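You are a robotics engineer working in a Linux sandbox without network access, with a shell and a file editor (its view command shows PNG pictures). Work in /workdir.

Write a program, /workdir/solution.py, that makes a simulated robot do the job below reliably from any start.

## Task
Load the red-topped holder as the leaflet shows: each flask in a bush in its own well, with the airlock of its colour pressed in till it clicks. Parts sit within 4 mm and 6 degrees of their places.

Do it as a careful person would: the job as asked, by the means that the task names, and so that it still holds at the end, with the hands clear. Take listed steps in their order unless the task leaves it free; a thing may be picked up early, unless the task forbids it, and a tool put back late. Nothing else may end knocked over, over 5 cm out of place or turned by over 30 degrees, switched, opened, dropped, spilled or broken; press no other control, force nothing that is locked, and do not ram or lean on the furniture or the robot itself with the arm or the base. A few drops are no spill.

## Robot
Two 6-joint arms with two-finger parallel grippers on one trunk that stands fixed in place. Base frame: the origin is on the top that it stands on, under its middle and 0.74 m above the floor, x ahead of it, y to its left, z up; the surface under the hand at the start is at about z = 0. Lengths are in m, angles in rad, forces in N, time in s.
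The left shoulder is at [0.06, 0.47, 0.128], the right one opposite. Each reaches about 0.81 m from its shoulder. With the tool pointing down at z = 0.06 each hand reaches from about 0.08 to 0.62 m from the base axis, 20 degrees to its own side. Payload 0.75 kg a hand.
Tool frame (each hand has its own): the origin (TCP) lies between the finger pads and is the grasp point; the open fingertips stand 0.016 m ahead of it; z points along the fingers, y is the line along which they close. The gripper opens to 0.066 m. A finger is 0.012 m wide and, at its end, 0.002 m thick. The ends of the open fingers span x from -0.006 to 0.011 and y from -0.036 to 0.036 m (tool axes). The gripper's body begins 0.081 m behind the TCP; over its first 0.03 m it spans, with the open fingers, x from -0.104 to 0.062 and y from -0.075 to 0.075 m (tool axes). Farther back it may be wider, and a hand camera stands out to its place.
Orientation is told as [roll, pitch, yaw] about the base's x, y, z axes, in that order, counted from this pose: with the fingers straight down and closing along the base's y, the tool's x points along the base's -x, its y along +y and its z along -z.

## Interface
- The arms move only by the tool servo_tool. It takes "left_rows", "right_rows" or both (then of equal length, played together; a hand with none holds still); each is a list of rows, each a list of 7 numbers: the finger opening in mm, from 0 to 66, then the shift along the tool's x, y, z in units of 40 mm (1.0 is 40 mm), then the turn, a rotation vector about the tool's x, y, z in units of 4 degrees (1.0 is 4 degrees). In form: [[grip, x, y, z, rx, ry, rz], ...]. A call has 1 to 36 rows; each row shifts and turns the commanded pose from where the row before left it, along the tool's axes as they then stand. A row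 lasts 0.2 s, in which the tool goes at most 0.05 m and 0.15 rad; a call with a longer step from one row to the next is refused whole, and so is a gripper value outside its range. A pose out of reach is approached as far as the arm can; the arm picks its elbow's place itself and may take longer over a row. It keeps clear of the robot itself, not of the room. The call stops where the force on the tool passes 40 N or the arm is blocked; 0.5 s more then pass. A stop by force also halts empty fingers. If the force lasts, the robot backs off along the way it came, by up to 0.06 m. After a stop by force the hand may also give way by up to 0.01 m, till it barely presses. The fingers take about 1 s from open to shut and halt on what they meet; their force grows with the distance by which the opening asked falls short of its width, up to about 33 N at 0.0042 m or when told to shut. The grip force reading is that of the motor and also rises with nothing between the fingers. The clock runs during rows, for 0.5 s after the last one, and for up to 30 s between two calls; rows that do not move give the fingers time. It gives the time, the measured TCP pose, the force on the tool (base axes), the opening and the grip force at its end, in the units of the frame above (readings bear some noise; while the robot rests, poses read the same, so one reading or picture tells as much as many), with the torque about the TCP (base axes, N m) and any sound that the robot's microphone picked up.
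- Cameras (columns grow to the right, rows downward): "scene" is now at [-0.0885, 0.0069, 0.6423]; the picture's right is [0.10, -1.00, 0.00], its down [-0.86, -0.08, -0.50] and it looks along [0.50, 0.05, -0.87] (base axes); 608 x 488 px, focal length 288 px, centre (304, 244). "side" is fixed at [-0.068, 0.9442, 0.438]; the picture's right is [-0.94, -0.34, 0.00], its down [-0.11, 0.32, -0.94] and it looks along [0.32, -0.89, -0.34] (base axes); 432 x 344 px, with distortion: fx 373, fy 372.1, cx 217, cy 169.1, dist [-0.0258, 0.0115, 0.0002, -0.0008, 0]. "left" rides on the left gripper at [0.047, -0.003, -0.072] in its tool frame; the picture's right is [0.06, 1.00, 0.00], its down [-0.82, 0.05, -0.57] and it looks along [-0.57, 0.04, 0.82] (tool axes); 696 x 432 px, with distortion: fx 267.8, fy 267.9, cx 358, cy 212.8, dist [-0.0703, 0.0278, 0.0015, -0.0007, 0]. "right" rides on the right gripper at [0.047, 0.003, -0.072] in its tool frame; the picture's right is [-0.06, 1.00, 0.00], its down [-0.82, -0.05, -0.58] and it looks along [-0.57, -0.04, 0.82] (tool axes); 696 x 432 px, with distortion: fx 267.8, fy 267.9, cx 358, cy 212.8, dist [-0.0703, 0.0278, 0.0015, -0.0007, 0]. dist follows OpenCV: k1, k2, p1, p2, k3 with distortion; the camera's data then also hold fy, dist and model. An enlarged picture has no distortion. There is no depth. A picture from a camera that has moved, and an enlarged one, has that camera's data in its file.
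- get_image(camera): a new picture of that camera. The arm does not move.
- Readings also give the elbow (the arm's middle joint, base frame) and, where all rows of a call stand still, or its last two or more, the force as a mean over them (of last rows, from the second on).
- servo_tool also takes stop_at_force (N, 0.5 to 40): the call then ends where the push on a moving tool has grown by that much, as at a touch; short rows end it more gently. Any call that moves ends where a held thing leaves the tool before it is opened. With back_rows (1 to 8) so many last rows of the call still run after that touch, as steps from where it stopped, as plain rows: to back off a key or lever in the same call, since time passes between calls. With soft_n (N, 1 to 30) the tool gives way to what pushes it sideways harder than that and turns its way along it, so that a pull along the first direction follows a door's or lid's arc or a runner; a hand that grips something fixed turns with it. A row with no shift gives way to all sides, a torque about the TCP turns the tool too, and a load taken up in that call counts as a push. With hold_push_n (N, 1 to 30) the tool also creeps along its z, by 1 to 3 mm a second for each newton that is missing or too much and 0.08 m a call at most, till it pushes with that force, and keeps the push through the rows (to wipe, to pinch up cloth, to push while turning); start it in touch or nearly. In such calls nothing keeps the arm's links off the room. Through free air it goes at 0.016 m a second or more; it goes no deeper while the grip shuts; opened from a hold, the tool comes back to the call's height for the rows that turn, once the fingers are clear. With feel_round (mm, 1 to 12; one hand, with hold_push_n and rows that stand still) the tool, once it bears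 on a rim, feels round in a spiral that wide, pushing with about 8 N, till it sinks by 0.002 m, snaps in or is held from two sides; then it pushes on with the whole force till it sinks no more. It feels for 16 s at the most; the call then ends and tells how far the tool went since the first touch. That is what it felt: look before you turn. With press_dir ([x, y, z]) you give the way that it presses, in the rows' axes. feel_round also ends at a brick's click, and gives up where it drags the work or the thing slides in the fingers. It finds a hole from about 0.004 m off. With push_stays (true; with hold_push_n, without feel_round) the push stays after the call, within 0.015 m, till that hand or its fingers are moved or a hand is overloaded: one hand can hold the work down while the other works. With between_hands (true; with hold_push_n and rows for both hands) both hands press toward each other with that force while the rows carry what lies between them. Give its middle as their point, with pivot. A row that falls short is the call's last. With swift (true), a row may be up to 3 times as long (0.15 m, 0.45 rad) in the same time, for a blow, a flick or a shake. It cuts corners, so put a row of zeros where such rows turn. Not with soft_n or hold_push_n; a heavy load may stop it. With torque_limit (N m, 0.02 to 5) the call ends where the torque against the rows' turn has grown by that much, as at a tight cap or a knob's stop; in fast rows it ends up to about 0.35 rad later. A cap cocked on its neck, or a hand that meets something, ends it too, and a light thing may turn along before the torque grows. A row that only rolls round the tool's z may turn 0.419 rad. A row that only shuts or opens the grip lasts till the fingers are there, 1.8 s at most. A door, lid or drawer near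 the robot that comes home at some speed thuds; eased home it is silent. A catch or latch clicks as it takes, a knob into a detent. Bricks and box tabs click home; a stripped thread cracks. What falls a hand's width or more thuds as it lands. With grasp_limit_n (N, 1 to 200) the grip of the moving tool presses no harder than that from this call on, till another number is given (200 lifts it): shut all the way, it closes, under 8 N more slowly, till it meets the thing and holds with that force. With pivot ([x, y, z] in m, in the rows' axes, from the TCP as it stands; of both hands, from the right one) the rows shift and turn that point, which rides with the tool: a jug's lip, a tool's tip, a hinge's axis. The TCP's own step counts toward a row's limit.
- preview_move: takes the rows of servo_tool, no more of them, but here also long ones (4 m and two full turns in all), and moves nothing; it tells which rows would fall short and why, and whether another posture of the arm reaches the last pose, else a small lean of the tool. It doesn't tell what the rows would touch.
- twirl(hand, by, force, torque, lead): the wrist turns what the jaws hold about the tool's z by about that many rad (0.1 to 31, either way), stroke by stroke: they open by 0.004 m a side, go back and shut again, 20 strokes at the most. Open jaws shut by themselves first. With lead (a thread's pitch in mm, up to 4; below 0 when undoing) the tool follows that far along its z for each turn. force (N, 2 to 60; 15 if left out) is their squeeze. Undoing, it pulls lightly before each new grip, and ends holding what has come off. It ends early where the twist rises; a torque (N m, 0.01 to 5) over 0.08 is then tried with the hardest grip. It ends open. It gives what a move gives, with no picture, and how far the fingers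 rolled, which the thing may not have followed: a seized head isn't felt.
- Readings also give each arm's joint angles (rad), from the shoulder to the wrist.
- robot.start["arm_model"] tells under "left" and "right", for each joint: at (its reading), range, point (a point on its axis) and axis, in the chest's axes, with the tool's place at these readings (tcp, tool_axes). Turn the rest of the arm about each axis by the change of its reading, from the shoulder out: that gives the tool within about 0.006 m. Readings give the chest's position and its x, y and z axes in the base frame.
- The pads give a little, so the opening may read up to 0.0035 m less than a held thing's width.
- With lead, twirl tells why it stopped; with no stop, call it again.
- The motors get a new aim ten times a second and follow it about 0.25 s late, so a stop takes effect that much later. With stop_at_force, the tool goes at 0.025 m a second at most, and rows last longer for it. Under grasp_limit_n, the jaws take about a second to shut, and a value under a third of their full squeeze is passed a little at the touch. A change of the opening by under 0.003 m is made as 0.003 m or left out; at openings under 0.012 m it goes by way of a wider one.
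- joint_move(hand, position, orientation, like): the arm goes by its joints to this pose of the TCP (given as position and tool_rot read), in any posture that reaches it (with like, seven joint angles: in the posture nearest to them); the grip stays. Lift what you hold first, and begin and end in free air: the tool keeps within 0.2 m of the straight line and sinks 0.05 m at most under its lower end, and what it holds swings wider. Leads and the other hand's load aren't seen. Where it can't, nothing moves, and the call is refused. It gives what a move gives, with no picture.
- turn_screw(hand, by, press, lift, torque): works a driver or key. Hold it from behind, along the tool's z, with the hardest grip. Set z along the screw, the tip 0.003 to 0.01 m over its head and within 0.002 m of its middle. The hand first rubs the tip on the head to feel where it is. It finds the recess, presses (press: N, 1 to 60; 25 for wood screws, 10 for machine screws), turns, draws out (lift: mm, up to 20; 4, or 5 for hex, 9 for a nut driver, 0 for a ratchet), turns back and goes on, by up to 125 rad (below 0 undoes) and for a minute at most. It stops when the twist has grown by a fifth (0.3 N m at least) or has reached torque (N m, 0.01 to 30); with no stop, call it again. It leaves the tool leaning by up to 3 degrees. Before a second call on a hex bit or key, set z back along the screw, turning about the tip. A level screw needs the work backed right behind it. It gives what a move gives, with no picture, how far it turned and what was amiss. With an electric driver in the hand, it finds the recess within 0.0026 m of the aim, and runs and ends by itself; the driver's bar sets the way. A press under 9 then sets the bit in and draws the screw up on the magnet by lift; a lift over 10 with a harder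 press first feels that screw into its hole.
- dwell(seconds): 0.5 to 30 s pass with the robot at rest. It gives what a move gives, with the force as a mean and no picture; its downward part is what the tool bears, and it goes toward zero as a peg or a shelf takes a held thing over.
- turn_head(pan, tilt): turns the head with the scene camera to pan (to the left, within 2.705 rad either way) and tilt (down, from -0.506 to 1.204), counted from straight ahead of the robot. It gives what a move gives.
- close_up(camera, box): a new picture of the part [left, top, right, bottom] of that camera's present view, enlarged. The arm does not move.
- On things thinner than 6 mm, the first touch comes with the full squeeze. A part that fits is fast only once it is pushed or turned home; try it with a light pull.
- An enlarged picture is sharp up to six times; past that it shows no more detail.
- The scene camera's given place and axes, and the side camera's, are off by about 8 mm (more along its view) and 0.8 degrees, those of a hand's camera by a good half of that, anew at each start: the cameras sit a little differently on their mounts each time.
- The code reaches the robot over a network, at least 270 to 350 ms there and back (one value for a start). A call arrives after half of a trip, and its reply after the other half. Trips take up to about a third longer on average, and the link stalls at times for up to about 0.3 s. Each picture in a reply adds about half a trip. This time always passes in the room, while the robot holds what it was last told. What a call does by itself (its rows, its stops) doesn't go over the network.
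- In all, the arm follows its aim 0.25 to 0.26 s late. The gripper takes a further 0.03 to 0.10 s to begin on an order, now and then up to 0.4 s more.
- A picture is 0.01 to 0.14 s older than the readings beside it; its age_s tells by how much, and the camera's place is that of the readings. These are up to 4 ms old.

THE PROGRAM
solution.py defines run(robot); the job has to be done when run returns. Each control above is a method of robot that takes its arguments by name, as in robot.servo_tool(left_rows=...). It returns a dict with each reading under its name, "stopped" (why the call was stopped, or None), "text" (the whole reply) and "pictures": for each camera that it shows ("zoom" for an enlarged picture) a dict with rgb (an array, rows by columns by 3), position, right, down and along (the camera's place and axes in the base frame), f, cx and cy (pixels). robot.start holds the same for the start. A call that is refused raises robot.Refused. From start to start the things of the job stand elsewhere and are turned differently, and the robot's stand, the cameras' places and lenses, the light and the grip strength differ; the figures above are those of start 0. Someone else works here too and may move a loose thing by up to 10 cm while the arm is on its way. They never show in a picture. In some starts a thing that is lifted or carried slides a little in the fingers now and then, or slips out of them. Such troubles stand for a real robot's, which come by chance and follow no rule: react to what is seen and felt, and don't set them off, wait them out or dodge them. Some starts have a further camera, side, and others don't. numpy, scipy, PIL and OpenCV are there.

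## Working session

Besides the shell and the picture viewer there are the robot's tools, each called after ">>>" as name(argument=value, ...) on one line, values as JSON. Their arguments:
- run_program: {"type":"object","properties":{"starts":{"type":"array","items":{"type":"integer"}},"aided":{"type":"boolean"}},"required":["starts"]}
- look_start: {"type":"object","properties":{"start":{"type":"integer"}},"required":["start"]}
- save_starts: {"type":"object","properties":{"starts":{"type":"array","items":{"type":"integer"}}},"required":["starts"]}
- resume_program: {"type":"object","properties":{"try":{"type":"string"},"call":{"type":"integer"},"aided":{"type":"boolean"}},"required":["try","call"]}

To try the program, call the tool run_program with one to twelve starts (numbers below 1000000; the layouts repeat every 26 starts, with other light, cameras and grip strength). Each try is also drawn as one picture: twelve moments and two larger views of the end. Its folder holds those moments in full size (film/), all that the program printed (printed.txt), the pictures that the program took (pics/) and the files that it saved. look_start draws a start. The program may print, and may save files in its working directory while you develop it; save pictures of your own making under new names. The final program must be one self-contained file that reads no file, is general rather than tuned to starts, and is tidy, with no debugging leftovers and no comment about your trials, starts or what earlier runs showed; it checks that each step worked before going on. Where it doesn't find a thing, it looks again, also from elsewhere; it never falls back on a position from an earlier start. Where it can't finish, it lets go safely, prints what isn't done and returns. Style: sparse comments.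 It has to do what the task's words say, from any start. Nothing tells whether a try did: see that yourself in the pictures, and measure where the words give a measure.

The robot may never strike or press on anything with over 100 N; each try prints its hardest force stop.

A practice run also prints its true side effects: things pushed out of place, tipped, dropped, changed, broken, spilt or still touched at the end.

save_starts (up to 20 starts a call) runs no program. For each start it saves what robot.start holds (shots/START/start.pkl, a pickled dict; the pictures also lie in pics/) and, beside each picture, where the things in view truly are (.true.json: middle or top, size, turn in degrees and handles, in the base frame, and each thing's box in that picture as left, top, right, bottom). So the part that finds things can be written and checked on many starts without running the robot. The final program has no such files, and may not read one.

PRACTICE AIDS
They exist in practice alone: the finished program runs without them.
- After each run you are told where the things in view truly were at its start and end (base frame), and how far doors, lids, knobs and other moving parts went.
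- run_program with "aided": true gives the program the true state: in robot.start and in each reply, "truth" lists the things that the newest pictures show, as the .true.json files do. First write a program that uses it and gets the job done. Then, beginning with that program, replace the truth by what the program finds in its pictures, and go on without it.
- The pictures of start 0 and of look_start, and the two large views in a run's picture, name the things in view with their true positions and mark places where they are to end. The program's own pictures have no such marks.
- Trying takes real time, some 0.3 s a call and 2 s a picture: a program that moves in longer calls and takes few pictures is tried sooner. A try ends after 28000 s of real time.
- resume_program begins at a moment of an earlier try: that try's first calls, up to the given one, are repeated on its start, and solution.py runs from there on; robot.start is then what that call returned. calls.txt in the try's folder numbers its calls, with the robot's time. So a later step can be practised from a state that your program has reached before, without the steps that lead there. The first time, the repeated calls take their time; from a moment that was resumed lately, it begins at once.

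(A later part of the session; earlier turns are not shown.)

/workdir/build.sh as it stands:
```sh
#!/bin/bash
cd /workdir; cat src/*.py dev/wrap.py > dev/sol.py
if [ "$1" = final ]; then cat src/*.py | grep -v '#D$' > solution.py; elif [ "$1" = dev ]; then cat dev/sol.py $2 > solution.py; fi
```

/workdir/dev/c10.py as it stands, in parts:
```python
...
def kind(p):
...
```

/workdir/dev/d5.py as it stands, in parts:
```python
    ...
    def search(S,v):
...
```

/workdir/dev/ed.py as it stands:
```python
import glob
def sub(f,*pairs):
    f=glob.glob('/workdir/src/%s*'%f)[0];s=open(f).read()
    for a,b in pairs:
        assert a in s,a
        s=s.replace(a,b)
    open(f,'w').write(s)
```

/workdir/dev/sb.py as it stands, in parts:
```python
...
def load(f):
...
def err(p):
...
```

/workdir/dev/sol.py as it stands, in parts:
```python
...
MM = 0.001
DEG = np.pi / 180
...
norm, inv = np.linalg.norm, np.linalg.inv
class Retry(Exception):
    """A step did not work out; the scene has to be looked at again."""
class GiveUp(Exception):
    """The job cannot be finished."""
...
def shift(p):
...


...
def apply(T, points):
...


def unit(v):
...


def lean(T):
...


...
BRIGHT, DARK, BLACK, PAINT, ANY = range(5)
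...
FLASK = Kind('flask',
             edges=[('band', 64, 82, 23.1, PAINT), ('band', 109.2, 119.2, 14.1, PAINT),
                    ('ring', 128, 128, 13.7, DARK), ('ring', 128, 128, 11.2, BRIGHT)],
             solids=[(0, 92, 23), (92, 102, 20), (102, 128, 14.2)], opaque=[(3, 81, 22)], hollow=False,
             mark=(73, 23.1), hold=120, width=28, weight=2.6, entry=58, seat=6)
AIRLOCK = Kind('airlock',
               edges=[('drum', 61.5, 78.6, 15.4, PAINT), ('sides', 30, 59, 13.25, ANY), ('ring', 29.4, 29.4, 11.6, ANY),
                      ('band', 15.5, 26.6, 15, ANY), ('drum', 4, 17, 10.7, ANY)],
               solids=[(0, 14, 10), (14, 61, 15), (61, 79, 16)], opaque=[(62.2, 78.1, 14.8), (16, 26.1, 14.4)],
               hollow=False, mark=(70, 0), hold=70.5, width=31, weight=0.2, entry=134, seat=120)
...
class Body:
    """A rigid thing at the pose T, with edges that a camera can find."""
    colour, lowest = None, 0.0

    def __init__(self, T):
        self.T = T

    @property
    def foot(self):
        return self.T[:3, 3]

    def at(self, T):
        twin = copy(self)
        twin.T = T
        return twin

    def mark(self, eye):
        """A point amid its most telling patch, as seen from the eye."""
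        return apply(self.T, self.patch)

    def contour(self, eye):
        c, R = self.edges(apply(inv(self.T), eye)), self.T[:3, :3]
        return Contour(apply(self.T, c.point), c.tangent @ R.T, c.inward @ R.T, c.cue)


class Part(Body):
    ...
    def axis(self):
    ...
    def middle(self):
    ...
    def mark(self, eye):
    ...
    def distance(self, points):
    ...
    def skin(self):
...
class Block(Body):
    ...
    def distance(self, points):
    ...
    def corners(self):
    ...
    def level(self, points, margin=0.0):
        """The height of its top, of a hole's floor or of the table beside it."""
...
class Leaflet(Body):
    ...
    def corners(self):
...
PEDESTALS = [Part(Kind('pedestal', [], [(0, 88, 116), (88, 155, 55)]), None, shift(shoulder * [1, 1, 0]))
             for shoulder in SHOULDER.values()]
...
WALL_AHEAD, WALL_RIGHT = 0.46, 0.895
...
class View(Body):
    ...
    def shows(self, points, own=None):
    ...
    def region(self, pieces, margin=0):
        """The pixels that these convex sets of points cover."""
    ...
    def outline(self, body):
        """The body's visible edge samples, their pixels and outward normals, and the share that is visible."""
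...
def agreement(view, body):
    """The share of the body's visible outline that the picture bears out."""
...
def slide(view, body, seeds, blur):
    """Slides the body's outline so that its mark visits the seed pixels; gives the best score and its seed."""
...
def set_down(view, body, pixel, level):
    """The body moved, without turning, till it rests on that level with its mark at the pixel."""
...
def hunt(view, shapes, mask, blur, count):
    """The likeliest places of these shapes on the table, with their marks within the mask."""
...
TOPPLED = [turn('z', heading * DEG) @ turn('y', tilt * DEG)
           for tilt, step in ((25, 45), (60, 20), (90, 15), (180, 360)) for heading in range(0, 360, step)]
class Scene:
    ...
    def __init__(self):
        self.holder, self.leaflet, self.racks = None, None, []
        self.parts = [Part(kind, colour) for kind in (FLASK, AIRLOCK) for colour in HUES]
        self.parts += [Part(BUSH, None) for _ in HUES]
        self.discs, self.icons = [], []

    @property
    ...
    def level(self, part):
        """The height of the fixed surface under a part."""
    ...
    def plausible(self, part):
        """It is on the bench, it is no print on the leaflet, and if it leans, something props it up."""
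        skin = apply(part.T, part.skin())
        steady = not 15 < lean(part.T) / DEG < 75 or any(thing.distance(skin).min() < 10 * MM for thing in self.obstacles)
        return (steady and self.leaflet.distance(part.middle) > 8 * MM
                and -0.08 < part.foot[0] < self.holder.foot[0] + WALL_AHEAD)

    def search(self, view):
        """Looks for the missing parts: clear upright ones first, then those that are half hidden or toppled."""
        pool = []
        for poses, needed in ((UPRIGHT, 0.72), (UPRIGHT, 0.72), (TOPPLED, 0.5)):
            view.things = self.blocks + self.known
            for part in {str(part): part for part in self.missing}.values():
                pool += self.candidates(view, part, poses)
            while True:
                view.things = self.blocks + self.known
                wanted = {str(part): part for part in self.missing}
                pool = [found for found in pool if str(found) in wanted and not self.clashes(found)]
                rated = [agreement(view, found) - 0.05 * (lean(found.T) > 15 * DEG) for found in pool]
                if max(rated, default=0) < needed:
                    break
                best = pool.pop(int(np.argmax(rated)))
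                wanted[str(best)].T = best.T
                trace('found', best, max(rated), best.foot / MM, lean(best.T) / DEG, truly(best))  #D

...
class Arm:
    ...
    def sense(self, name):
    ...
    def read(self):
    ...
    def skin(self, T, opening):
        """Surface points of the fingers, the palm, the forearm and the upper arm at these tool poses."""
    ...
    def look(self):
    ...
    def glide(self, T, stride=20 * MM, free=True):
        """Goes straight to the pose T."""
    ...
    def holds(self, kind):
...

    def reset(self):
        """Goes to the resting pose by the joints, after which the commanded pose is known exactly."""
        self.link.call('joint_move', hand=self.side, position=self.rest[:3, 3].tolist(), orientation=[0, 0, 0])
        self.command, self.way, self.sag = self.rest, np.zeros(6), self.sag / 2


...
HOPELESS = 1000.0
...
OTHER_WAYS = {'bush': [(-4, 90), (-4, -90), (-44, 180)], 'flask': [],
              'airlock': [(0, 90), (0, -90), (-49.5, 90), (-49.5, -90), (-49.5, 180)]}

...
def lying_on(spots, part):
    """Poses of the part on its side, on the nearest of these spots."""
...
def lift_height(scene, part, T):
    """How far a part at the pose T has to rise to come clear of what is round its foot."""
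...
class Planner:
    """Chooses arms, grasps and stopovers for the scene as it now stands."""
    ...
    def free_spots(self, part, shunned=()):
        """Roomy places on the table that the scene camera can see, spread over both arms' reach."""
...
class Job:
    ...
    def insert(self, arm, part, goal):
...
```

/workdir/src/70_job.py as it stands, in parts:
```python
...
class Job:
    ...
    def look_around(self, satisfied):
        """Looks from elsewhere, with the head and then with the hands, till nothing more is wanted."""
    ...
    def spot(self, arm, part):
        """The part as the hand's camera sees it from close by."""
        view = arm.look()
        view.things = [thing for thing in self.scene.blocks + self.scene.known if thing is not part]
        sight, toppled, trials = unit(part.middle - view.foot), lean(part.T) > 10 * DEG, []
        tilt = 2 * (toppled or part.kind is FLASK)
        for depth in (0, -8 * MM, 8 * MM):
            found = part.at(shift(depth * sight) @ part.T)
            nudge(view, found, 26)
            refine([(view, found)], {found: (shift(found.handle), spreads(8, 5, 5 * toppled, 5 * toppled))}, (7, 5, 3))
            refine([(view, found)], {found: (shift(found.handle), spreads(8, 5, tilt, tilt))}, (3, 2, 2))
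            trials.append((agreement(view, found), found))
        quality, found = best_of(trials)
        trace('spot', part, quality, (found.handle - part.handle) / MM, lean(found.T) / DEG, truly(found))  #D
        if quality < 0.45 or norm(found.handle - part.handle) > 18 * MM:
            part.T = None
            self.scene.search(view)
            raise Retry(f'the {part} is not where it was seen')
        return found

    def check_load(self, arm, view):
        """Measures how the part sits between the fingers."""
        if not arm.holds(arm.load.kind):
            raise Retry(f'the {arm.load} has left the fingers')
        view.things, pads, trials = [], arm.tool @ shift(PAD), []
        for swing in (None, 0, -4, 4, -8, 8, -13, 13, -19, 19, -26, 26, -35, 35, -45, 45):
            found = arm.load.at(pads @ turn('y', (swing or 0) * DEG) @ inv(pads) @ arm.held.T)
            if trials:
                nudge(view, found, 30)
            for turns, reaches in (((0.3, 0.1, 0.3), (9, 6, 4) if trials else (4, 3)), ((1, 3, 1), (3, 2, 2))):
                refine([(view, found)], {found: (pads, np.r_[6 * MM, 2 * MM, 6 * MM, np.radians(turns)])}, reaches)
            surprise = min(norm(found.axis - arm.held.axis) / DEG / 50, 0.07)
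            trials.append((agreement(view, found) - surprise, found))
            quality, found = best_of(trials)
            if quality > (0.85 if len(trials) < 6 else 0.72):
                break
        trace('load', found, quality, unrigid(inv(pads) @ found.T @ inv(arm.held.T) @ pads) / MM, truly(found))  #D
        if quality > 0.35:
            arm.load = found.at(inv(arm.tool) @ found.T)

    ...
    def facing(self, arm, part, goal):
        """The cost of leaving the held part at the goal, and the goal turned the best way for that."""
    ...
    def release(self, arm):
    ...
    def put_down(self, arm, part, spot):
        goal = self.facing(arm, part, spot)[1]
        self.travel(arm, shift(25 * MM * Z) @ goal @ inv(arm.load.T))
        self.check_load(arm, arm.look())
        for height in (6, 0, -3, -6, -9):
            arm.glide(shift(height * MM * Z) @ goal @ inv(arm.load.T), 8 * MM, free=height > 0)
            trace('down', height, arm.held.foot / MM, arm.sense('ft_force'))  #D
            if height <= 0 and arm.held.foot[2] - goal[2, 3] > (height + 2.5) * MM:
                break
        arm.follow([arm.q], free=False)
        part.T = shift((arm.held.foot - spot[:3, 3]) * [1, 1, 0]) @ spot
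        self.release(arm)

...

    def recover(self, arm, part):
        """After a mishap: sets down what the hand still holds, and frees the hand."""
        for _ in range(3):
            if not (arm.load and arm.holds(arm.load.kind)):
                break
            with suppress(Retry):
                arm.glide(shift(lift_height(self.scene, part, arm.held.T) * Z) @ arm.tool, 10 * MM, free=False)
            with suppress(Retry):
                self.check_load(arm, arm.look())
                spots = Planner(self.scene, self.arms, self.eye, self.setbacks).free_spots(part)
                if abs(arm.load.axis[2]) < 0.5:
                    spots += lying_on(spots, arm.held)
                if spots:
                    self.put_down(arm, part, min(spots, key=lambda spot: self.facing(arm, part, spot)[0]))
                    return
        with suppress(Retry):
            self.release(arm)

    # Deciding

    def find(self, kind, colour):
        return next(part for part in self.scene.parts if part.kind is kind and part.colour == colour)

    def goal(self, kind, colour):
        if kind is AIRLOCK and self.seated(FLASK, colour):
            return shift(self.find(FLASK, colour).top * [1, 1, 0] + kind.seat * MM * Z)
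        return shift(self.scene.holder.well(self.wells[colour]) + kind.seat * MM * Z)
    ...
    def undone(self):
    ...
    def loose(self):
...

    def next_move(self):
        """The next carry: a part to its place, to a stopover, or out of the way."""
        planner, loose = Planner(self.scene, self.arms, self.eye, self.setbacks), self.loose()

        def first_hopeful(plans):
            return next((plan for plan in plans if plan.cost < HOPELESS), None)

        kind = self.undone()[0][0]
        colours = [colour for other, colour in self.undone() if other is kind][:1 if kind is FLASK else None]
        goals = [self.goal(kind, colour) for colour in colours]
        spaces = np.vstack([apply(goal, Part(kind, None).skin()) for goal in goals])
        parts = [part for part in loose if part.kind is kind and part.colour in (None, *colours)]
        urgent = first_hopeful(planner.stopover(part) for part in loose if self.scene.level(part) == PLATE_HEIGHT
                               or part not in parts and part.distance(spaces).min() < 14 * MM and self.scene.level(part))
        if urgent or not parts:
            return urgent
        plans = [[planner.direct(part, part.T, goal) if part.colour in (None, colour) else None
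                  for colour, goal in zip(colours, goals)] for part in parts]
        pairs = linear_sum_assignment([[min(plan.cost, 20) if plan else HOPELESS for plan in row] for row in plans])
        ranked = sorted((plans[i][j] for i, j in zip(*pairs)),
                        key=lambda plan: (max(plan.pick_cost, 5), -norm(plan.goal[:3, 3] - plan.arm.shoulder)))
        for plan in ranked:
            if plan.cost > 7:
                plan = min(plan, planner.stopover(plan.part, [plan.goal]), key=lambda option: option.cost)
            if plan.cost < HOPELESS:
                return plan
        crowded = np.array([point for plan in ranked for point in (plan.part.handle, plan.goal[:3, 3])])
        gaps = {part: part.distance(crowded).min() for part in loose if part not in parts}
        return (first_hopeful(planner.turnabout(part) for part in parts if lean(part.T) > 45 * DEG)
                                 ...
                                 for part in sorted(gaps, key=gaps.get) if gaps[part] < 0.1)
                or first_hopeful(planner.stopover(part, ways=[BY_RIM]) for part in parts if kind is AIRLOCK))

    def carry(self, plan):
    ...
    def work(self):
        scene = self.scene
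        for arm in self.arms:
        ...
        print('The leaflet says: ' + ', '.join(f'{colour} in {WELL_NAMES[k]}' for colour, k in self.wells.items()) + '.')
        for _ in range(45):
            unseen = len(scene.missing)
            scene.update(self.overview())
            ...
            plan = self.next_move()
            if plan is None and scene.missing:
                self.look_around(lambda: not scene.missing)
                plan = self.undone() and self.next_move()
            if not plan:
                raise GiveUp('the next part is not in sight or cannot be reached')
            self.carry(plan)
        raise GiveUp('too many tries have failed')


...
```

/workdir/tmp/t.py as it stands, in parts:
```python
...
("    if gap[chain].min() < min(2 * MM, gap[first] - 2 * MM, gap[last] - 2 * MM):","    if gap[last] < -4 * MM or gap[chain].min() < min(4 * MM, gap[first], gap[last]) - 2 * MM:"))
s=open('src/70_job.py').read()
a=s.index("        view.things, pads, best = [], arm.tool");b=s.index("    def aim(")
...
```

View /workdir/tmp/v.png

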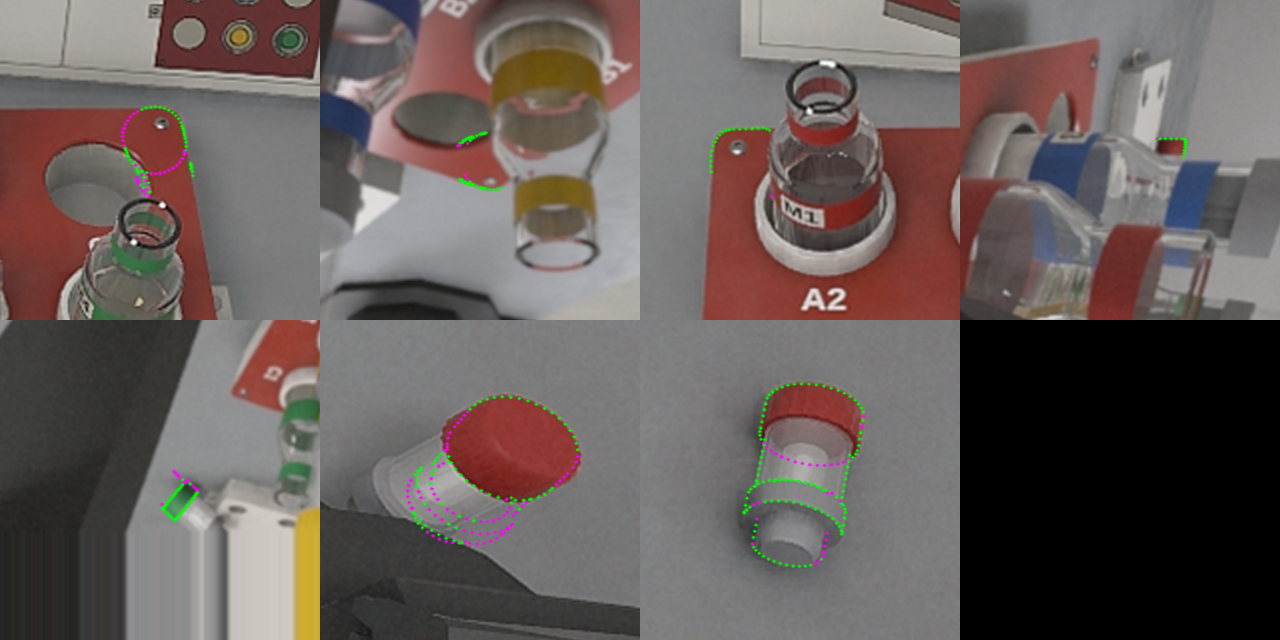

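```bash
cd /workdir && python - <<'E'
import sys;sys.path.insert(0,'dev')
from ed import sub
sub('20',("edges=[('drum', 61.5, 78.6, 15.4, PAINT)","edges=[('cap', 61.5, 78.6, 15.4, PAINT)"),
("                if form == 'drum' and (height - eye[2]) * inward[2] > 0:","                if (form == 'drum' or form == 'cap' and height == high) and (height - eye[2]) * inward[2] > 0:"))
sub('40',("(90, 15), (180, 360))","(90, 15), (118, 20), (180, 360))"),
("        point = part.foot if lean(part.T) < 75 * DEG else part.middle\n","        point = part.middle if abs(part.axis[2]) < 0.25 else part.foot if part.axis[2] > 0 else part.top\n"))
E
./build.sh; cd dev; cat > d7.py <<'E'
from sb import *
sol.trace=lambda *a:0
F=sorted(glob.glob('/workdir/tmp/searches/*.pkl'))[int(sys.argv[1])::2]
rows=[]
for f in F:
    v,S,o=load(f);C=[];orig=S.candidates
    def cand(view,part,poses):
        for c in orig(view,part,poses):C.append(c);yield c
    S.candidates=cand;S.search(v)
    good=[p for p in S.known if err(p)[0]<12]
    for c in C:
        v.things=S.blocks+[p for p in good if not(str(p)==str(c) and (c.colour or norm(p.middle-c.middle)<.03))]
        if any(p.distance(c.middle)<.006 and {p.kind.name,c.kind.name}!={'bush','flask'} for p in v.things[len(S.blocks):]):continue
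        a=agreement(v,c)
        if a<.45:continue
        sk=apply(c.T,c.skin());pen=max(np.minimum(-b.distance(sk),(b.level(sk,-4*MM)-sk[:,2])).max() for b in S.blocks)
        rows.append((f[22:-4],str(c),err(c)[0],lean(c.T)/DEG,err(c)[1],a,v.outline(c)[3],len(v.outline(c)[1]),pen/MM,unit(v.foot-c.middle)[2],v.shows(c.mark(v.foot)[None])[0]))
pickle.dump(rows,open(f'/workdir/tmp/rows{sys.argv[1]}.pkl','wb'))
E
(timeout 570 python d7.py 0 & timeout 570 python d7.py 1; wait); python - <<'E'
import pickle
R=pickle.load(open('/workdir/tmp/rows0.pkl','rb'))+pickle.load(open('/workdir/tmp/rows1.pkl','rb'))
best={}
for r in R:
    k=(r[0],r[1],r[2]<10)
    if k not in best or r[5]>best[k][5]:best[k]=r
fm='%s %-14s err%4.0f lean%4.0f/%3d agr %.2f share %.2f n %3d pen %4.0f steep %.2f mark %d'
print('true, weak');[print(fm%r) for k,r in sorted(best.items()) if k[2] and (r[5]<.68 or r[6]<.7 or r[3]>12 or r[8]>2)]
print('false');[print(fm%r) for k,r in sorted(best.items()) if not k[2] and r[5]>.52]
E
```

```text
true, weak
010_start1_009 green airlock  err   3 lean  90/ 89 agr 0.64 share 1.00 n 158 pen  -35 steep 0.73 mark 1
010_start20_009 green airlock  err   3 lean  90/ 89 agr 0.82 share 1.00 n 153 pen   -6 steep 0.71 mark 1
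010_start22_009 blue flask     err   4 lean  61/ 61 agr 0.77 share 1.00 n 182 pen   -3 steep 0.76 mark 1
013_start10_009 blue flask     err   0 lean   0/  0 agr 0.83 share 0.49 n  90 pen   -3 steep 0.65 mark 1
013_start13_009 blue flask     err   0 lean   0/  0 agr 0.79 share 1.00 n 182 pen    2 steep 0.79 mark 1
013_start13_009 red airlock    err   2 lean   0/  0 agr 0.89 share 0.69 n 114 pen  -13 steep 0.77 mark 1
013_start13_009 red flask      err   2 lean   6/  6 agr 0.81 share 1.00 n 180 pen    2 steep 0.83 mark 1
013_start14_009 blue airlock   err   3 lean  90/ 89 agr 0.81 share 1.00 n 156 pen  -16 steep 0.71 mark 1
013_start21_009 green airlock  err   2 lean  90/ 89 agr 0.80 share 1.00 n 173 pen  -20 steep 0.76 mark 1
013_start27_009 green airlock  err   4 lean  90/ 89 agr 0.64 share 1.00 n 156 pen  -35 steep 0.73 mark 1
013_start27_053 green airlock  err   3 lean  90/ 89 agr 0.74 share 1.00 n 158 pen  -35 steep 0.74 mark 1
015_start15_009 green flask    err   0 lean   0/  0 agr 0.67 share 1.00 n 178 pen  -51 steep 0.94 mark 1
015_start21_009 green airlock  err   2 lean  90/ 89 agr 0.79 share 1.00 n 173 pen  -19 steep 0.76 mark 1
015_start21_338 green airlock  err   3 lean 117/114 agr 0.72 share 1.00 n 175 pen  -12 steep 0.73 mark 1
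015_start21_345 green airlock  err   3 lean 117/114 agr 0.75 share 1.00 n 175 pen  -12 steep 0.71 mark 1
015_start21_352 green airlock  err   3 lean 118/114 agr 0.69 share 1.00 n 179 pen  -13 steep 0.75 mark 1
015_start21_358 green airlock  err   3 lean 117/114 agr 0.83 share 0.46 n  80 pen  -12 steep 0.38 mark 1
015_start21_362 green airlock  err   4 lean 117/114 agr 0.78 share 0.66 n  99 pen  -14 steep 0.93 mark 0
015_start21_373 green airlock  err   3 lean 117/114 agr 0.75 share 1.00 n 175 pen  -12 steep 0.73 mark 1
015_start21_380 green airlock  err   3 lean 117/114 agr 0.73 share 1.00 n 175 pen  -12 steep 0.71 mark 1
015_start21_387 green airlock  err   3 lean 118/114 agr 0.70 share 1.00 n 179 pen  -13 steep 0.75 mark 1
015_start21_389 green airlock  err   2 lean 115/114 agr 0.75 share 1.00 n 159 pen  -11 steep 0.99 mark 1
015_start21_400 green airlock  err   3 lean 118/114 agr 0.71 share 1.00 n 175 pen  -12 steep 0.73 mark 1
015_start21_407 green airlock  err   3 lean 117/114 agr 0.74 share 1.00 n 175 pen  -12 steep 0.71 mark 1
015_start21_414 green airlock  err   3 lean 118/114 agr 0.70 share 1.00 n 179 pen  -13 steep 0.75 mark 1
015_start21_420 green airlock  err   2 lean 116/114 agr 0.84 share 0.39 n  68 pen  -11 steep 0.38 mark 1
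015_start21_424 green airlock  err   5 lean 121/114 agr 0.65 share 0.61 n  86 pen  -16 steep 0.95 mark 1
015_start21_435 green airlock  err   3 lean 117/114 agr 0.73 share 1.00 n 175 pen  -12 steep 0.73 mark 1
015_start21_442 green airlock  err   3 lean 117/114 agr 0.76 share 1.00 n 175 pen  -11 steep 0.71 mark 1
015_start21_449 green airlock  err   3 lean 118/114 agr 0.71 share 1.00 n 179 pen  -13 steep 0.75 mark 1
015_start21_455 green airlock  err   5 lean 119/114 agr 0.80 share 0.47 n  82 pen  -15 steep 0.38 mark 1
015_start21_459 green airlock  err   2 lean 115/114 agr 0.69 share 1.00 n 151 pen  -10 steep 0.61 mark 1
015_start2_009 green flask    err   1 lean   0/  0 agr 0.68 share 1.00 n 178 pen  -11 steep 0.92 mark 1
015_start47_009 green airlock  err   2 lean  90/ 89 agr 0.86 share 1.00 n 174 pen  -19 steep 0.76 mark 1
015_start47_335 green airlock  err   5 lean  90/ 89 agr 0.82 share 1.00 n 174 pen   -0 steep 0.72 mark 1
015_start64_239 red airlock    err   3 lean  90/ 89 agr 0.69 share 1.00 n 154 pen -106 steep 0.67 mark 1
015_start64_322 red airlock    err   3 lean  90/ 89 agr 0.67 share 1.00 n 154 pen -106 steep 0.67 mark 1
015_start9_009 yellow airlock err   3 lean   0/  0 agr 0.90 share 0.63 n 106 pen -131 steep 0.65 mark 1
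false
010_start12_009 red airlock    err  22 lean   0/  0 agr 0.54 share 1.00 n 165 pen -113 steep 0.72 mark 1
010_start16_009 green flask    err  58 lean   6/  0 agr 0.56 share 1.00 n 180 pen    2 steep 0.74 mark 1
010_start1_009 green airlock  err  22 lean 118/ 89 agr 0.60 share 1.00 n 135 pen  -27 steep 0.73 mark 1
010_start20_009 green airlock  err  24 lean 122/ 89 agr 0.64 share 1.00 n 130 pen  -34 steep 0.70 mark 1
010_start20_009 red airlock    err  48 lean   0/  0 agr 0.55 share 1.00 n 156 pen   -0 steep 0.81 mark 1
010_start22_009 red flask      err  43 lean   3/  0 agr 0.59 share 1.00 n 180 pen    1 steep 0.86 mark 1
010_start4_009 yellow flask   err  61 lean   6/  0 agr 0.55 share 1.00 n 180 pen    2 steep 0.70 mark 1
010_start5_009 blue airlock   err  11 lean   0/  0 agr 0.54 share 1.00 n 168 pen  -83 steep 0.64 mark 1
010_start8_009 yellow flask   err  52 lean   6/  0 agr 0.55 share 1.00 n 182 pen    2 steep 0.60 mark 1
013_start10_009 blue flask     err  60 lean   0/  0 agr 0.53 share 0.10 n  18 pen  -36 steep 0.62 mark 0
013_start14_009 blue airlock   err  23 lean 123/ 89 agr 0.66 share 1.00 n 129 pen  -38 steep 0.70 mark 1
013_start18_009 yellow flask   err  58 lean   5/  0 agr 0.59 share 1.00 n 180 pen    2 steep 0.74 mark 1
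013_start21_009 bush           err  13 lean  32/  0 agr 0.53 share 1.00 n 261 pen -168 steep 0.87 mark 1
013_start21_009 green airlock  err 669 lean 139/ 89 agr 0.66 share 0.65 n 116 pen -120 steep 0.69 mark 0
013_start27_009 green airlock  err  21 lean 118/ 89 agr 0.54 share 1.00 n 137 pen  -27 steep 0.73 mark 1
013_start27_053 green airlock  err  22 lean 119/ 89 agr 0.64 share 1.00 n 137 pen  -27 steep 0.74 mark 1
013_start34_009 yellow flask   err  52 lean   6/  0 agr 0.57 share 1.00 n 182 pen    2 steep 0.59 mark 1
013_start38_009 red airlock    err  22 lean   0/  0 agr 0.56 share 1.00 n 165 pen -113 steep 0.72 mark 1
013_start38_061 red airlock    err  22 lean   0/  1 agr 0.54 share 1.00 n 165 pen -111 steep 0.72 mark 1
013_start38_077 red airlock    err  22 lean   0/  1 agr 0.53 share 1.00 n 165 pen -109 steep 0.72 mark 1
013_start38_093 red airlock    err  31 lean  19/  3 agr 0.60 share 1.00 n 146 pen -114 steep 0.71 mark 1
013_start7_009 red flask      err  58 lean   5/  0 agr 0.54 share 1.00 n 180 pen    2 steep 0.74 mark 1
015_start12_264 red airlock    err 516 lean  23/ 89 agr 0.72 share 0.63 n  84 pen   20 steep 0.79 mark 1
015_start12_266 red airlock    err 540 lean  90/ 89 agr 0.52 share 0.67 n 115 pen   31 steep 0.94 mark 0
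015_start12_276 red airlock    err 516 lean  24/ 89 agr 0.72 share 0.63 n  81 pen   20 steep 0.79 mark 1
015_start12_278 red airlock    err 746 lean  63/ 89 agr 0.90 share 0.47 n  49 pen   17 steep 0.46 mark 0
015_start12_288 red airlock    err 515 lean  23/ 89 agr 0.71 share 0.62 n  84 pen   20 steep 0.79 mark 1
015_start12_300 red airlock    err 515 lean  23/ 89 agr 0.76 share 0.63 n  85 pen   20 steep 0.79 mark 1
015_start12_348 red airlock    err 673 lean  64/ 89 agr 0.73 share 0.22 n  39 pen  -15 steep 0.59 mark 1
015_start21_009 green airlock  err 675 lean 112/ 89 agr 0.54 share 0.65 n 115 pen -120 steep 0.69 mark 0
015_start21_352 green airlock  err  18 lean  90/114 agr 0.52 share 0.88 n 151 pen   16 steep 0.75 mark 1
015_start21_358 green airlock  err  76 lean  68/114 agr 0.78 share 0.33 n  57 pen  -32 steep 0.41 mark 1
015_start21_387 green airlock  err  15 lean  90/114 agr 0.54 share 0.93 n 160 pen   16 steep 0.76 mark 1
015_start21_414 green airlock  err  15 lean  90/114 agr 0.57 share 0.94 n 162 pen   16 steep 0.76 mark 1
015_start21_420 green airlock  err  74 lean  69/114 agr 0.78 share 0.34 n  59 pen  -32 steep 0.41 mark 1
015_start21_449 green airlock  err  15 lean  90/114 agr 0.54 share 0.92 n 159 pen   16 steep 0.76 mark 1
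015_start21_455 green airlock  err  79 lean  67/114 agr 0.75 share 0.32 n  56 pen  -33 steep 0.41 mark 1
015_start21_459 green airlock  err  10 lean 121/114 agr 0.56 share 1.00 n 134 pen  -17 steep 0.61 mark 1
015_start47_009 green airlock  err 674 lean 113/ 89 agr 0.59 share 0.64 n 112 pen -119 steep 0.69 mark 0
015_start47_335 green airlock  err  17 lean  61/ 89 agr 0.57 share 1.00 n 152 pen    0 steep 0.72 mark 1
015_start64_009 red airlock    err  35 lean  25/  0 agr 0.61 share 1.00 n 128 pen -115 steep 0.71 mark 1
015_start64_239 red airlock    err 698 lean  59/ 89 agr 0.95 share 0.12 n  21 pen   17 steep 0.80 mark 1
015_start64_312 red airlock    err 332 lean   0/ 89 agr 0.75 share 0.09 n  16 pen  -84 steep 0.21 mark 0
015_start64_322 red airlock    err 697 lean  59/ 89 agr 0.95 share 0.12 n  20 pen   17 steep 0.80 mark 1
```

```bash
cd /workdir && python - <<'E'
import sys;sys.path.insert(0,'dev')
from ed import sub
sub('40',
("        self.discs, self.icons = [], []\n","        self.discs, self.icons, self.refuted = [], [], []\n"),
('''        """It is on the bench, it is no print on the leaflet, and if it leans, something props it up."""
        skin = apply(part.T, part.skin())
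        steady = not 15 < lean(part.T) / DEG < 75 or any(thing.distance(skin).min() < 10 * MM for thing in self.obstacles)
        return (steady and self.leaflet.distance(part.middle) > 8 * MM
                and -0.08 < part.foot[0] < self.holder.foot[0] + WALL_AHEAD)
''','''        """It is on the bench, not inside a block or printed on the leaflet, and if it leans, something props it up."""
        skin = apply(part.T, part.skin())
        propped = any(thing.distance(skin).min() < 10 * MM for thing in self.obstacles if thing not in PEDESTALS)
        sunk = any(np.minimum(-block.distance(skin), block.level(skin, -4 * MM) - skin[:, 2]).max() > 7 * MM
                   for block in self.blocks)
        return ((propped or not 0.25 < abs(part.axis[2]) < 0.965) and not sunk
                and self.leaflet.distance(part.middle) > 8 * MM and -0.08 < part.foot[0] < self.holder.foot[0] + WALL_AHEAD)

    def credit(self, view, part):
        """How far a find is to be believed."""
        shown = min(view.outline(part)[3] / 0.6, 1 if view.shows(part.mark(view.foot)[None])[0] else 0.7)
        refuted = sum(str(other) == str(part) and norm(other.middle - part.middle) < 20 * MM for other in self.refuted)
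        return agreement(view, part) * shown - 0.05 * (lean(part.T) > 15 * DEG) - 0.07 * refuted

    def refute(self, part):
        self.refuted.append(part.at(part.T))
        part.T = None
'''),
("rated = [agreement(view, found) - 0.05 * (lean(found.T) > 15 * DEG) for found in pool]","rated = [self.credit(view, found) for found in pool]"),
)
sub('60',("(-49.5, 90), (-49.5, -90), (-49.5, 180)]","(-29, 90), (-29, -90)]"))
sub('70',
("            part.T = None\n            self.scene.search(view)","            self.scene.refute(part)\n            self.scene.search(view)"),
("""        for _ in range(45):
""","""        dead_ends = 0
        for _ in range(45):
"""),
("""            if plan is None and scene.missing:
                self.look_around(lambda: not scene.missing)
                plan = self.undone() and self.next_move()
            if not plan:
                raise GiveUp('the next part is not in sight or cannot be reached')
            self.carry(plan)
""","""            if plan:
                self.carry(plan)
                continue
            dead_ends += 1
            if dead_ends > 3:
                raise GiveUp('the next part is not in sight or cannot be reached')
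            for part in self.wanted()[0]:
                scene.refute(part)
            self.look_around(lambda: not scene.missing)
"""),
('''    def next_move(self):''','''    def wanted(self):
        """The loose parts that the leaflet's present step can use, and each colour's goal."""
        kind = self.undone()[0][0]
        colours = [colour for other, colour in self.undone() if other is kind][:1 if kind is FLASK else None]
        return ([part for part in self.loose() if part.kind is kind and part.colour in (None, *colours)],
                {colour: self.goal(kind, colour) for colour in colours})

    def next_move(self):'''),
("""        kind = self.undone()[0][0]
        colours = [colour for other, colour in self.undone() if other is kind][:1 if kind is FLASK else None]
        goals = [self.goal(kind, colour) for colour in colours]
        spaces = np.vstack([apply(goal, Part(kind, None).skin()) for goal in goals])
        parts = [part for part in loose if part.kind is kind and part.colour in (None, *colours)]
""","""        parts, goals = self.wanted()
        if not parts:
            return None
        spaces = np.vstack([apply(goal, parts[0].skin()) for goal in goals.values()])
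"""),
("        if urgent or not parts:\n","        if urgent:\n"),
("for colour, goal in zip(colours, goals)]","for colour, goal in goals.items()]"),
("for part in parts if kind is AIRLOCK))","for part in parts if part.kind is AIRLOCK))"),
("""        goal = self.facing(arm, part, spot)[1]
""","""        cost, goal = self.facing(arm, part, spot)
        if cost >= HOPELESS:
            raise Retry(f'the {part} cannot be set down there as it is held')
"""),
)
s=open('src/70_job.py').read()
a=s.index("    def recover(");b=s.index("    # Deciding")
s=s[:a]+'''    def recover(self, arm, part):
        """After a mishap: sets down what the hand still holds, upright if it can, and frees the hand."""
        for lift in (True, False, False):
            if not arm.loaded:
                break
            with suppress(Retry):
                if lift:
                    arm.glide(shift(lift_height(self.scene, part, arm.held.T) * Z) @ arm.tool, 10 * MM, free=False)
                self.check_load(arm, arm.look())
                held = arm.held
                upright = Planner(self.scene, self.arms, self.eye, self.setbacks).free_spots(part)
                as_held = [spot @ shift(-np.r_[held.middle[:2], held.lowest]) @ held.T for spot in upright]
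                for spots in (upright, lying_on(upright, held), as_held):
                    costs = [self.facing(arm, part, spot)[0] for spot in spots]
                    if min(costs, default=HOPELESS) < HOPELESS:
                        return self.put_down(arm, part, spots[np.argmin(costs)])
        with suppress(Retry):
            while arm.loaded and arm.held.lowest > 0 and arm.sense('ft_force')[2] < 8:
                arm.glide(shift(-5 * MM * Z) @ arm.tool, free=False)
        with suppress(Retry):
            self.release(arm)

'''+s[b:]
open('src/70_job.py','w').write(s)
sub('50',("""    def reset(self):""","""    @property
    def loaded(self):
        return self.load is not None and self.holds(self.load.kind)

    def reset(self):"""))
sub('70',("        if not arm.holds(arm.load.kind):\n","        if not arm.loaded:\n"),
("""            while arm.loaded and arm.held.lowest > 0 and arm.sense('ft_force')[2] < 8:
                arm.glide(shift(-5 * MM * Z) @ arm.tool, free=False)
""","""            for _ in range(60):
                if arm.loaded and arm.held.lowest > 0 and arm.sense('ft_force')[2] < 8:
                    arm.glide(shift(-5 * MM * Z) @ arm.tool, free=False)
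"""))
E
./build.sh dev; cd dev; cat > d8.py <<'E'
from sb import *
sol.trace=lambda *a:0
F=sorted(glob.glob('/workdir/tmp/searches/*.pkl'))[int(sys.argv[1])::2]
for f in F:
    v,S,o=load(f);M=S.missing;S.search(v)
    bad=[(str(p),'missing' if p.T is None else (round(err(p)[0]),round(lean(p.T)/DEG))) for p in M if p.T is None or err(p)[0]>6]
    if bad:print(f[22:-4],o['rgb'].shape[0]>500,bad,flush=True)
E
(timeout 570 python d8.py 0 & timeout 570 python d8.py 1; wait); timeout 100 python d4.py 1 airlock 4
```

```text
010_start8_009 True [('green flask', 'missing')]
013_start27_046 True [('green airlock', 'missing')]
013_start38_093 True [('red airlock', (24, 0))]
013_start38_225 True [('red airlock', 'missing')]
015_start12_266 False [('red airlock', 'missing')]
015_start12_264 True [('red airlock', (524, 30))]
015_start12_278 False [('red airlock', 'missing')]
015_start12_290 False [('red airlock', 'missing')]
015_start12_276 True [('red airlock', (524, 30))]
015_start12_348 False [('red airlock', 'missing')]
015_start12_288 True [('red airlock', (524, 30))]
015_start21_356 False [('green airlock', 'missing')]
015_start21_362 False [('green airlock', 'missing')]
015_start12_300 True [('red airlock', (524, 30))]
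015_start21_416 False [('green airlock', 'missing')]
015_start21_420 False [('green airlock', 'missing')]
015_start21_453 False [('green airlock', 'missing')]
015_start21_354 False [('green airlock', 'missing')]
015_start21_418 False [('green airlock', 'missing')]
015_start21_451 False [('green airlock', 'missing')]
015_start64_312 False [('red airlock', (59, 90))]
21 [ 206. -452.    0.] 182 gA_:r-192/23 (array([ 140., -220.,   15.]), array([-1.,  0.,  0.]), 37) gA*:r90/14 10s
21 [ 226. -480.    0.] 112 gA_:r157/23 (array([ 380., -334.,   15.]), array([0.5, 0.9, 0. ]), 45) gA*:r90/14 11s
6 [ 442. -449.    0.] 198 yA_:r-157/17 (array([ 400., -366.,   15.]), array([ 0.5, -0.9,  0. ]), 39) yA*:r90/12 12s
21 [ 243. -256.    0.] 119 bA_:r157/16 (array([ 261., -300.,   15.]), array([1., 0., 0.]), 45) bA*:r90/13 11s
```

```bash
cd /workdir && python - <<'E'
import sys;sys.path.insert(0,'dev')
from ed import sub
sub('40',
("""        for rough in hunt(view, [part.at(T) for T in poses], mask, 1.6, 12 if len(poses) > 1 or not part.colour else 4):
            if len(poses) > 1:
""","""        if poses is TOPPLED:
            mask &= ~view.region([self.leaflet.corners()] + [self.holder.corners()[1::2]] * (part.colour == 'red'), 4)
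        for rough in hunt(view, [part.at(T) for T in poses], mask, 1.6, 20 if poses is TOPPLED else 4 if part.colour else 12):
            if poses is TOPPLED:
"""))
sub('30',
("""        for shape in shapes if len(group) > 3 else ():
            found.append((*slide(view, set_down(view, shape, group.mean(0), 0), group, blur), shape))
    found.sort(key=lambda entry: -entry[0])
""","""        if len(group) > 3:
            fits = [(*slide(view, set_down(view, shape, group.mean(0), 0), group, blur), shape) for shape in shapes]
            found += sorted(fits, key=lambda fit: -fit[0])[:6]
    found.sort(key=lambda fit: -fit[0])
"""))
E
./build.sh dev; cd dev; time (timeout 570 python d8.py 0 & timeout 570 python d8.py 1; wait); grep -n "green flask" ../runs/010_start8/printed.txt | head -2
```

```text
010_start8_009 True [('green flask', 'missing')]
013_start27_046 True [('green airlock', 'missing')]
013_start38_093 True [('red airlock', (24, 0))]
015_start12_266 False [('red airlock', 'missing')]
015_start12_278 False [('red airlock', 'missing')]
015_start12_290 False [('red airlock', 'missing')]
015_start12_348 False [('red airlock', 'missing')]
015_start21_356 False [('green airlock', 'missing')]
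015_start21_362 False [('green airlock', 'missing')]
015_start21_416 False [('green airlock', 'missing')]
015_start21_420 False [('green airlock', 'missing')]
015_start21_453 False [('green airlock', 'missing')]
015_start21_459 False [('green airlock', 'missing')]
015_start12_264 True [('red airlock', 'missing')]
015_start21_354 False [('green airlock', 'missing')]
015_start21_418 False [('green airlock', 'missing')]
015_start21_424 False [('green airlock', 'missing')]
015_start21_451 False [('green airlock', 'missing')]
015_start64_312 False [('red airlock', (59, 90))]
35:[47 90] found green flask 0.84 [161.6 656.5   0. ] 0.31 TRUE-off [-0.1  0.4  0. ] tilt 0
131:[245 386] === carry green flask left [161.6 656.5   0. ] -> [265.9 165.1   6. ] cost 0.03 0.00 tilt 0.30 [ 61.4 -36.2 143.3  -1.6  56.6   0.4]
real	2m15.710s
user	4m26.223s
sys	0m1.664s
```

```bash
cd /workdir && grep -B4 -A3 "left the\|thud" runs/0{10,13,15}_start*/printed.txt | grep -v "start38\|start47\|015_start21" | grep -v "at grasp\|gripped\|^--" | cut -c6-190 | sed 's/printed.txt//' ; for r in 2 6 9 11 15 19 24 25; do grep -H "Trying\|No click" runs/015_start$r/printed.txt | cut -c6-150; done; cat dev/rep.py
```

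```text
010_start8/-[185 300] load yellow flask 0.91 [-0.4  0.2 -0.7  1.7 -1.  -0.5] TRUE-off [ 0.2 -0.5  0.3] tilt 0
010_start8/-[185 300] vantage [0. 0. 0.] 54.00 54.00
010_start8/:[185 304]    !! servo_tool stopped in row 5 (left hand): the held thing left the tool; the commanded pose is now the measured one None
010_start8/:Trying again: the left arm stopped: stopped in row 5 (left hand): the held thing left the tool; the commanded pose is now the measured one.
010_start8/-[196 312] found yellow flask 0.85 [412.9 646.4   0. ] 0.53 TRUE-off [-1.  -1.2 -0. ] tilt 0
010_start8/-[196 312] === carry yellow flask left [412.9 646.4   0. ] -> [266.  250.1   6. ] cost 0.02 0.00 tilt 0.30 [ 27.2   0.3 111.5  -2.   51.8   2.4]
010_start8/-[198 318] spot yellow flask 0.88 [1.5 1.4 0.2] 0.11 TRUE-off [ 0.6 -0.2  0.2] tilt 0
013_start17/-[68 119] === carry bush right [ 439.7 -167.8   -0. ] -> [351.1 -50.    8. ] cost 0.27 0.04 tilt 0.15 [39.2 28.  85.1 -5.3 62.4 14. ]
013_start17/-[70 127] spot bush 0.81 [-0.1  2.4  2.7] 0.00 TRUE-off [-0.4  2.6  2.7] tilt 0
013_start17/:[73 135]    !! servo_tool stopped in row 6 (right hand): the held thing left the tool; the commanded pose is now the measured one None
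013_start17/:Trying again: stopped in row 6 (right hand): the held thing left the tool; the commanded pose is now the measured one.
013_start17/-[84 144] found bush 0.88 [ 442.1 -180.6   -0. ] 0.00 TRUE-off [-0.9  0.4 -0. ] tilt 0
013_start17/-[84 144] === carry bush right [ 499.6 -277.6   -0. ] -> [351.1 -50.    8. ] cost 0.23 0.01 tilt 0.15 [23.8 27.2 86.6 -2.7 61.4 -2.6]
013_start17/-[86 153] spot bush 0.81 [0.1 2.9 3. ] 0.00 TRUE-off [-1.3  3.3  3. ] tilt 0
013_start17/-[130 216] === carry bush right [ 227.3 -363.2   -0. ] -> [ 266.2 -135.     8. ] cost 0.24 0.01 tilt 0.15 [ 30.9 -22.1 148.8  -1.6  48.5  -8.2]
013_start17/-[132 222] spot bush 0.73 [-0.7  1.2  0.9] 0.00 TRUE-off [-0.4  1.   0.9] tilt 0
013_start17/:[135 231]    !! servo_tool stopped in row 4 (right hand): the held thing left the tool; the commanded pose is now the measured one None
013_start17/:Trying again: stopped in row 4 (right hand): the held thing left the tool; the commanded pose is now the measured one.
013_start17/-[146 239] found bush 0.81 [ 227.5 -361.9   -0. ] 0.00 TRUE-off [-0.5  0.1 -0. ] tilt 0
013_start17/-[146 239] === carry bush right [ 227.5 -361.9   -0. ] -> [ 266.2 -135.     8. ] cost 0.23 0.01 tilt 0.15 [ 31.2 -22.  148.6  -1.7  48.5  -7.9]
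013_start17/-[148 246] spot bush 0.76 [-0.4  1.3  0.5] 0.00 TRUE-off [-0.9  1.5  0.5] tilt 0
015_start9/printed.txt:Trying again: the bush is not where it was seen.
015_start15/printed.txt:Trying again: the fingers missed the bush.
015_start25/printed.txt:Trying again: the bush is not where it was seen.
import re,glob,sys,pickle
import numpy as np
# anomalies of a batch of runs
vec=lambda s:np.array(s.split(),float)
for d in sorted(glob.glob(f'/workdir/runs/{sys.argv[1]}*')):
    T=[l.strip() for l in open(d+'/printed.txt') if not l.startswith('...')]
    print('---',d.split('/')[-1],'carries',sum('===' in l for l in T),'snaps',sum('snap' in l for l in T),T[-1][-28:]);prev=''
    L,M=pickle.load(open(d+'/log.pkl','rb'))
    for n,(a,k,r) in enumerate(L):
        if isinstance(r,str):print('  refused',n,r[:100]);continue
        for x in r:
            if 'leant' in x or 'out of reach' in x or 'touch' in x:print('  ',n,x)
    if sum(a=='turn_head' for a,k,r in L)>1:print('   pans',[n for n,(a,k,r) in enumerate(L) if a=='turn_head'])
    for l in T:
        bad=re.search('Trying|Stopped|Traceback|Error|No click|File "',l) or ('!!' in l and 'snap' not in l)
        m=re.match(r'\[.*?\] load (.*?) (\d\.\d\d) \[(.*?)\]( TRUE-off \[(.*?)\])?',l)
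        if m:v=vec(m[3]);bad=np.abs(v[:3]).max()>2.5 or np.abs(v[3:]).max()>40 or float(m[2])<.6 or (m[5] and np.abs(vec(m[5])).max()>4.5)
        m=re.match(r'\[.*?\] (found|spot) (.*?) (\d\.\d\d) \[(.*?)\] (\S+)( TRUE-off \[(.*?)\])?',l)
        if m:bad=float(m[3])<.6 or (m[7] and np.abs(vec(m[7])).max()>(7 if m[1]=='found' else 4))
        m=re.match(r'\[.*?\] track (.*?) (\d\.\d\d)',l)
        if m:bad=float(m[2])<.45
        m=re.match(r'\[.*?\] aim \S+ (\S+) \S+ \S+ \[(.*?)\]',l)
        if m:bad=float(m[1])<.5 or np.abs(vec(m[2])).max()>4.5
        m=re.match(r'\[.*?\] (in|home|at grasp|over|down \S+|press \d+) \[(.*?)\].*\[(.*?)\]',l)
        if m:
            v,F=vec(m[2]),vec(m[3]);bad=np.abs(F).max()>(29 if 'press' in l else 15) or (m[1]=='over' and prev in('in','press')) or (m[1]=='home' and v[2]>8) or ('down' not in l and np.abs(v[:2]).max()>4.5);prev=m[1].split()[0]
        if '===' in l:prev=''
        if ' route ' in l:bad=vec(l.split('[')[-1][:-1]).min()<3
        if bad:print('  ',re.sub(' +',' ',l)[:130])
```

```bash
cd /workdir && cat > dev/d9.py <<'E'
import re,glob,numpy as np
for d in sorted(glob.glob('/workdir/runs/01[035]*')):
    k=0;o=[]
    for l in open(d+'/printed.txt'):
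        if '===' in l:k=0
        m=re.match(r'\[(\d+).*?\] load (.*?) (\d\.\d\d) \[(.*?)\]',l)
        if m:
            k+=1;v=np.array(m[4].split(),float)
            if v[2]>3.5:o.append('%s#%d %.0f'%(m[2].split()[-1][0],k,v[2]))
        if 'left the tool' in l and '!!' in l:o.append('LOST#%d'%k)
    print(d[14:],', '.join(o))
E
python dev/d9.py; python dev/rep.py 015 | awk '/^---/{skip=($2~/t(21|47|12|64)$/)} !skip' | cut -c1-140
```

```text
010_start1 
010_start12 
010_start16 
010_start20 
010_start22 
010_start4 
010_start5 a#2 14
010_start8 LOST#1
013_start10 a#2 4
013_start13 
013_start14 a#2 4
013_start17 LOST#0, LOST#0
013_start18 
013_start21 
013_start23 
013_start27 
013_start3 
013_start34 
013_start38 LOST#0, LOST#0, LOST#0
013_start7 a#2 4
015_start11 
015_start12 
015_start15 
015_start19 
015_start2 
015_start21 
015_start24 
015_start25 
015_start47 f#2 4, a#2 4
015_start6 
015_start64 
015_start9 
--- 015_start11 carries 13 snaps 4 3 584] cpu 38.13 wall 905.35
--- 015_start15 carries 14 snaps 4 7 612] cpu 42.94 wall 894.84
   pans [3, 40, 47]
   Trying again: the fingers missed the bush.
   [114 196] track bush 0.03 [ 0.4 1.1 -0. ] TRUE-off [47.6 69.3 -0. ] tilt 0
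--- 015_start19 carries 14 snaps 4 4 605] cpu 40.81 wall 875.52
   [240 399] load green airlock 0.94 [-0.9 0.2 -2.9 7.6 -5.1 -1.2] TRUE-off [-0.6 -0.3 1.9] tilt 1
   [329 539] spot red airlock 0.85 [ 0.8 -1.9 -3.7] 0.00 TRUE-off [ 0.5 -0.6 -4.2] tilt 0
   [340 557] down -6 [ 100.6 -117.5 -1.3] [ 0.2 -1.2 17. ]
--- 015_start2 carries 13 snaps 4 9 570] cpu 40.92 wall 856.91
   [125 217] load bush 0.70 [-3.6 0.1 1. -2.4 44.9 0.3] TRUE-off [-1. -2.2 -1.6] tilt 0
--- 015_start24 carries 13 snaps 4 8 578] cpu 37.79 wall 859.58
--- 015_start25 carries 14 snaps 4 1 588] cpu 48.06 wall 870.40
   [47 96] spot bush 0.12 [-3.2 13.9 1.5] 0.00 TRUE-off [46.5 28.2 1.5] tilt 0
   [47 96] found bush 0.76 [429.1 197.2 50. ] 180.00 TRUE-off [ 9.1 336.2 0. ] tilt 0
   Trying again: the bush is not where it was seen.
   [57 109] track bush 0.14 [ 4.9 -0.3 0. ] TRUE-off [ 14. 335.9 0. ] tilt 0
   [326 539] down -6 [ 100.4 -117.5 -1.2] [-0.7 -2.2 15.2]
--- 015_start6 carries 12 snaps 4 7 570] cpu 35.67 wall 858.36
--- 015_start9 carries 14 snaps 4 8 594] cpu 42.59 wall 916.12
   [47 96] spot bush 0.18 [-16.9 -8.6 7.9] 0.00 TRUE-off [54.3 10.6 7.9] tilt 0
   Trying again: the bush is not where it was seen.
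   [110 194] load bush 0.69 [ -3.3 -0.5 0.9 -12.9 47.5 0.5] TRUE-off [ 1.3 0.4 -0.8] tilt 0
   [112 200] load bush 0.79 [ 3.3 0.5 -1.4 14.9 -57.7 -0.3] TRUE-off [0.3 0.5 0.8] tilt 3
   [263 435] press 12 [-1.7 -4.7 0.9] 0.51 [ 3.6 8.3 10.6]
   [333 544] down -6 [ 101.3 -115.3 -0.9] [ 0.5 -2.2 16.8]
```

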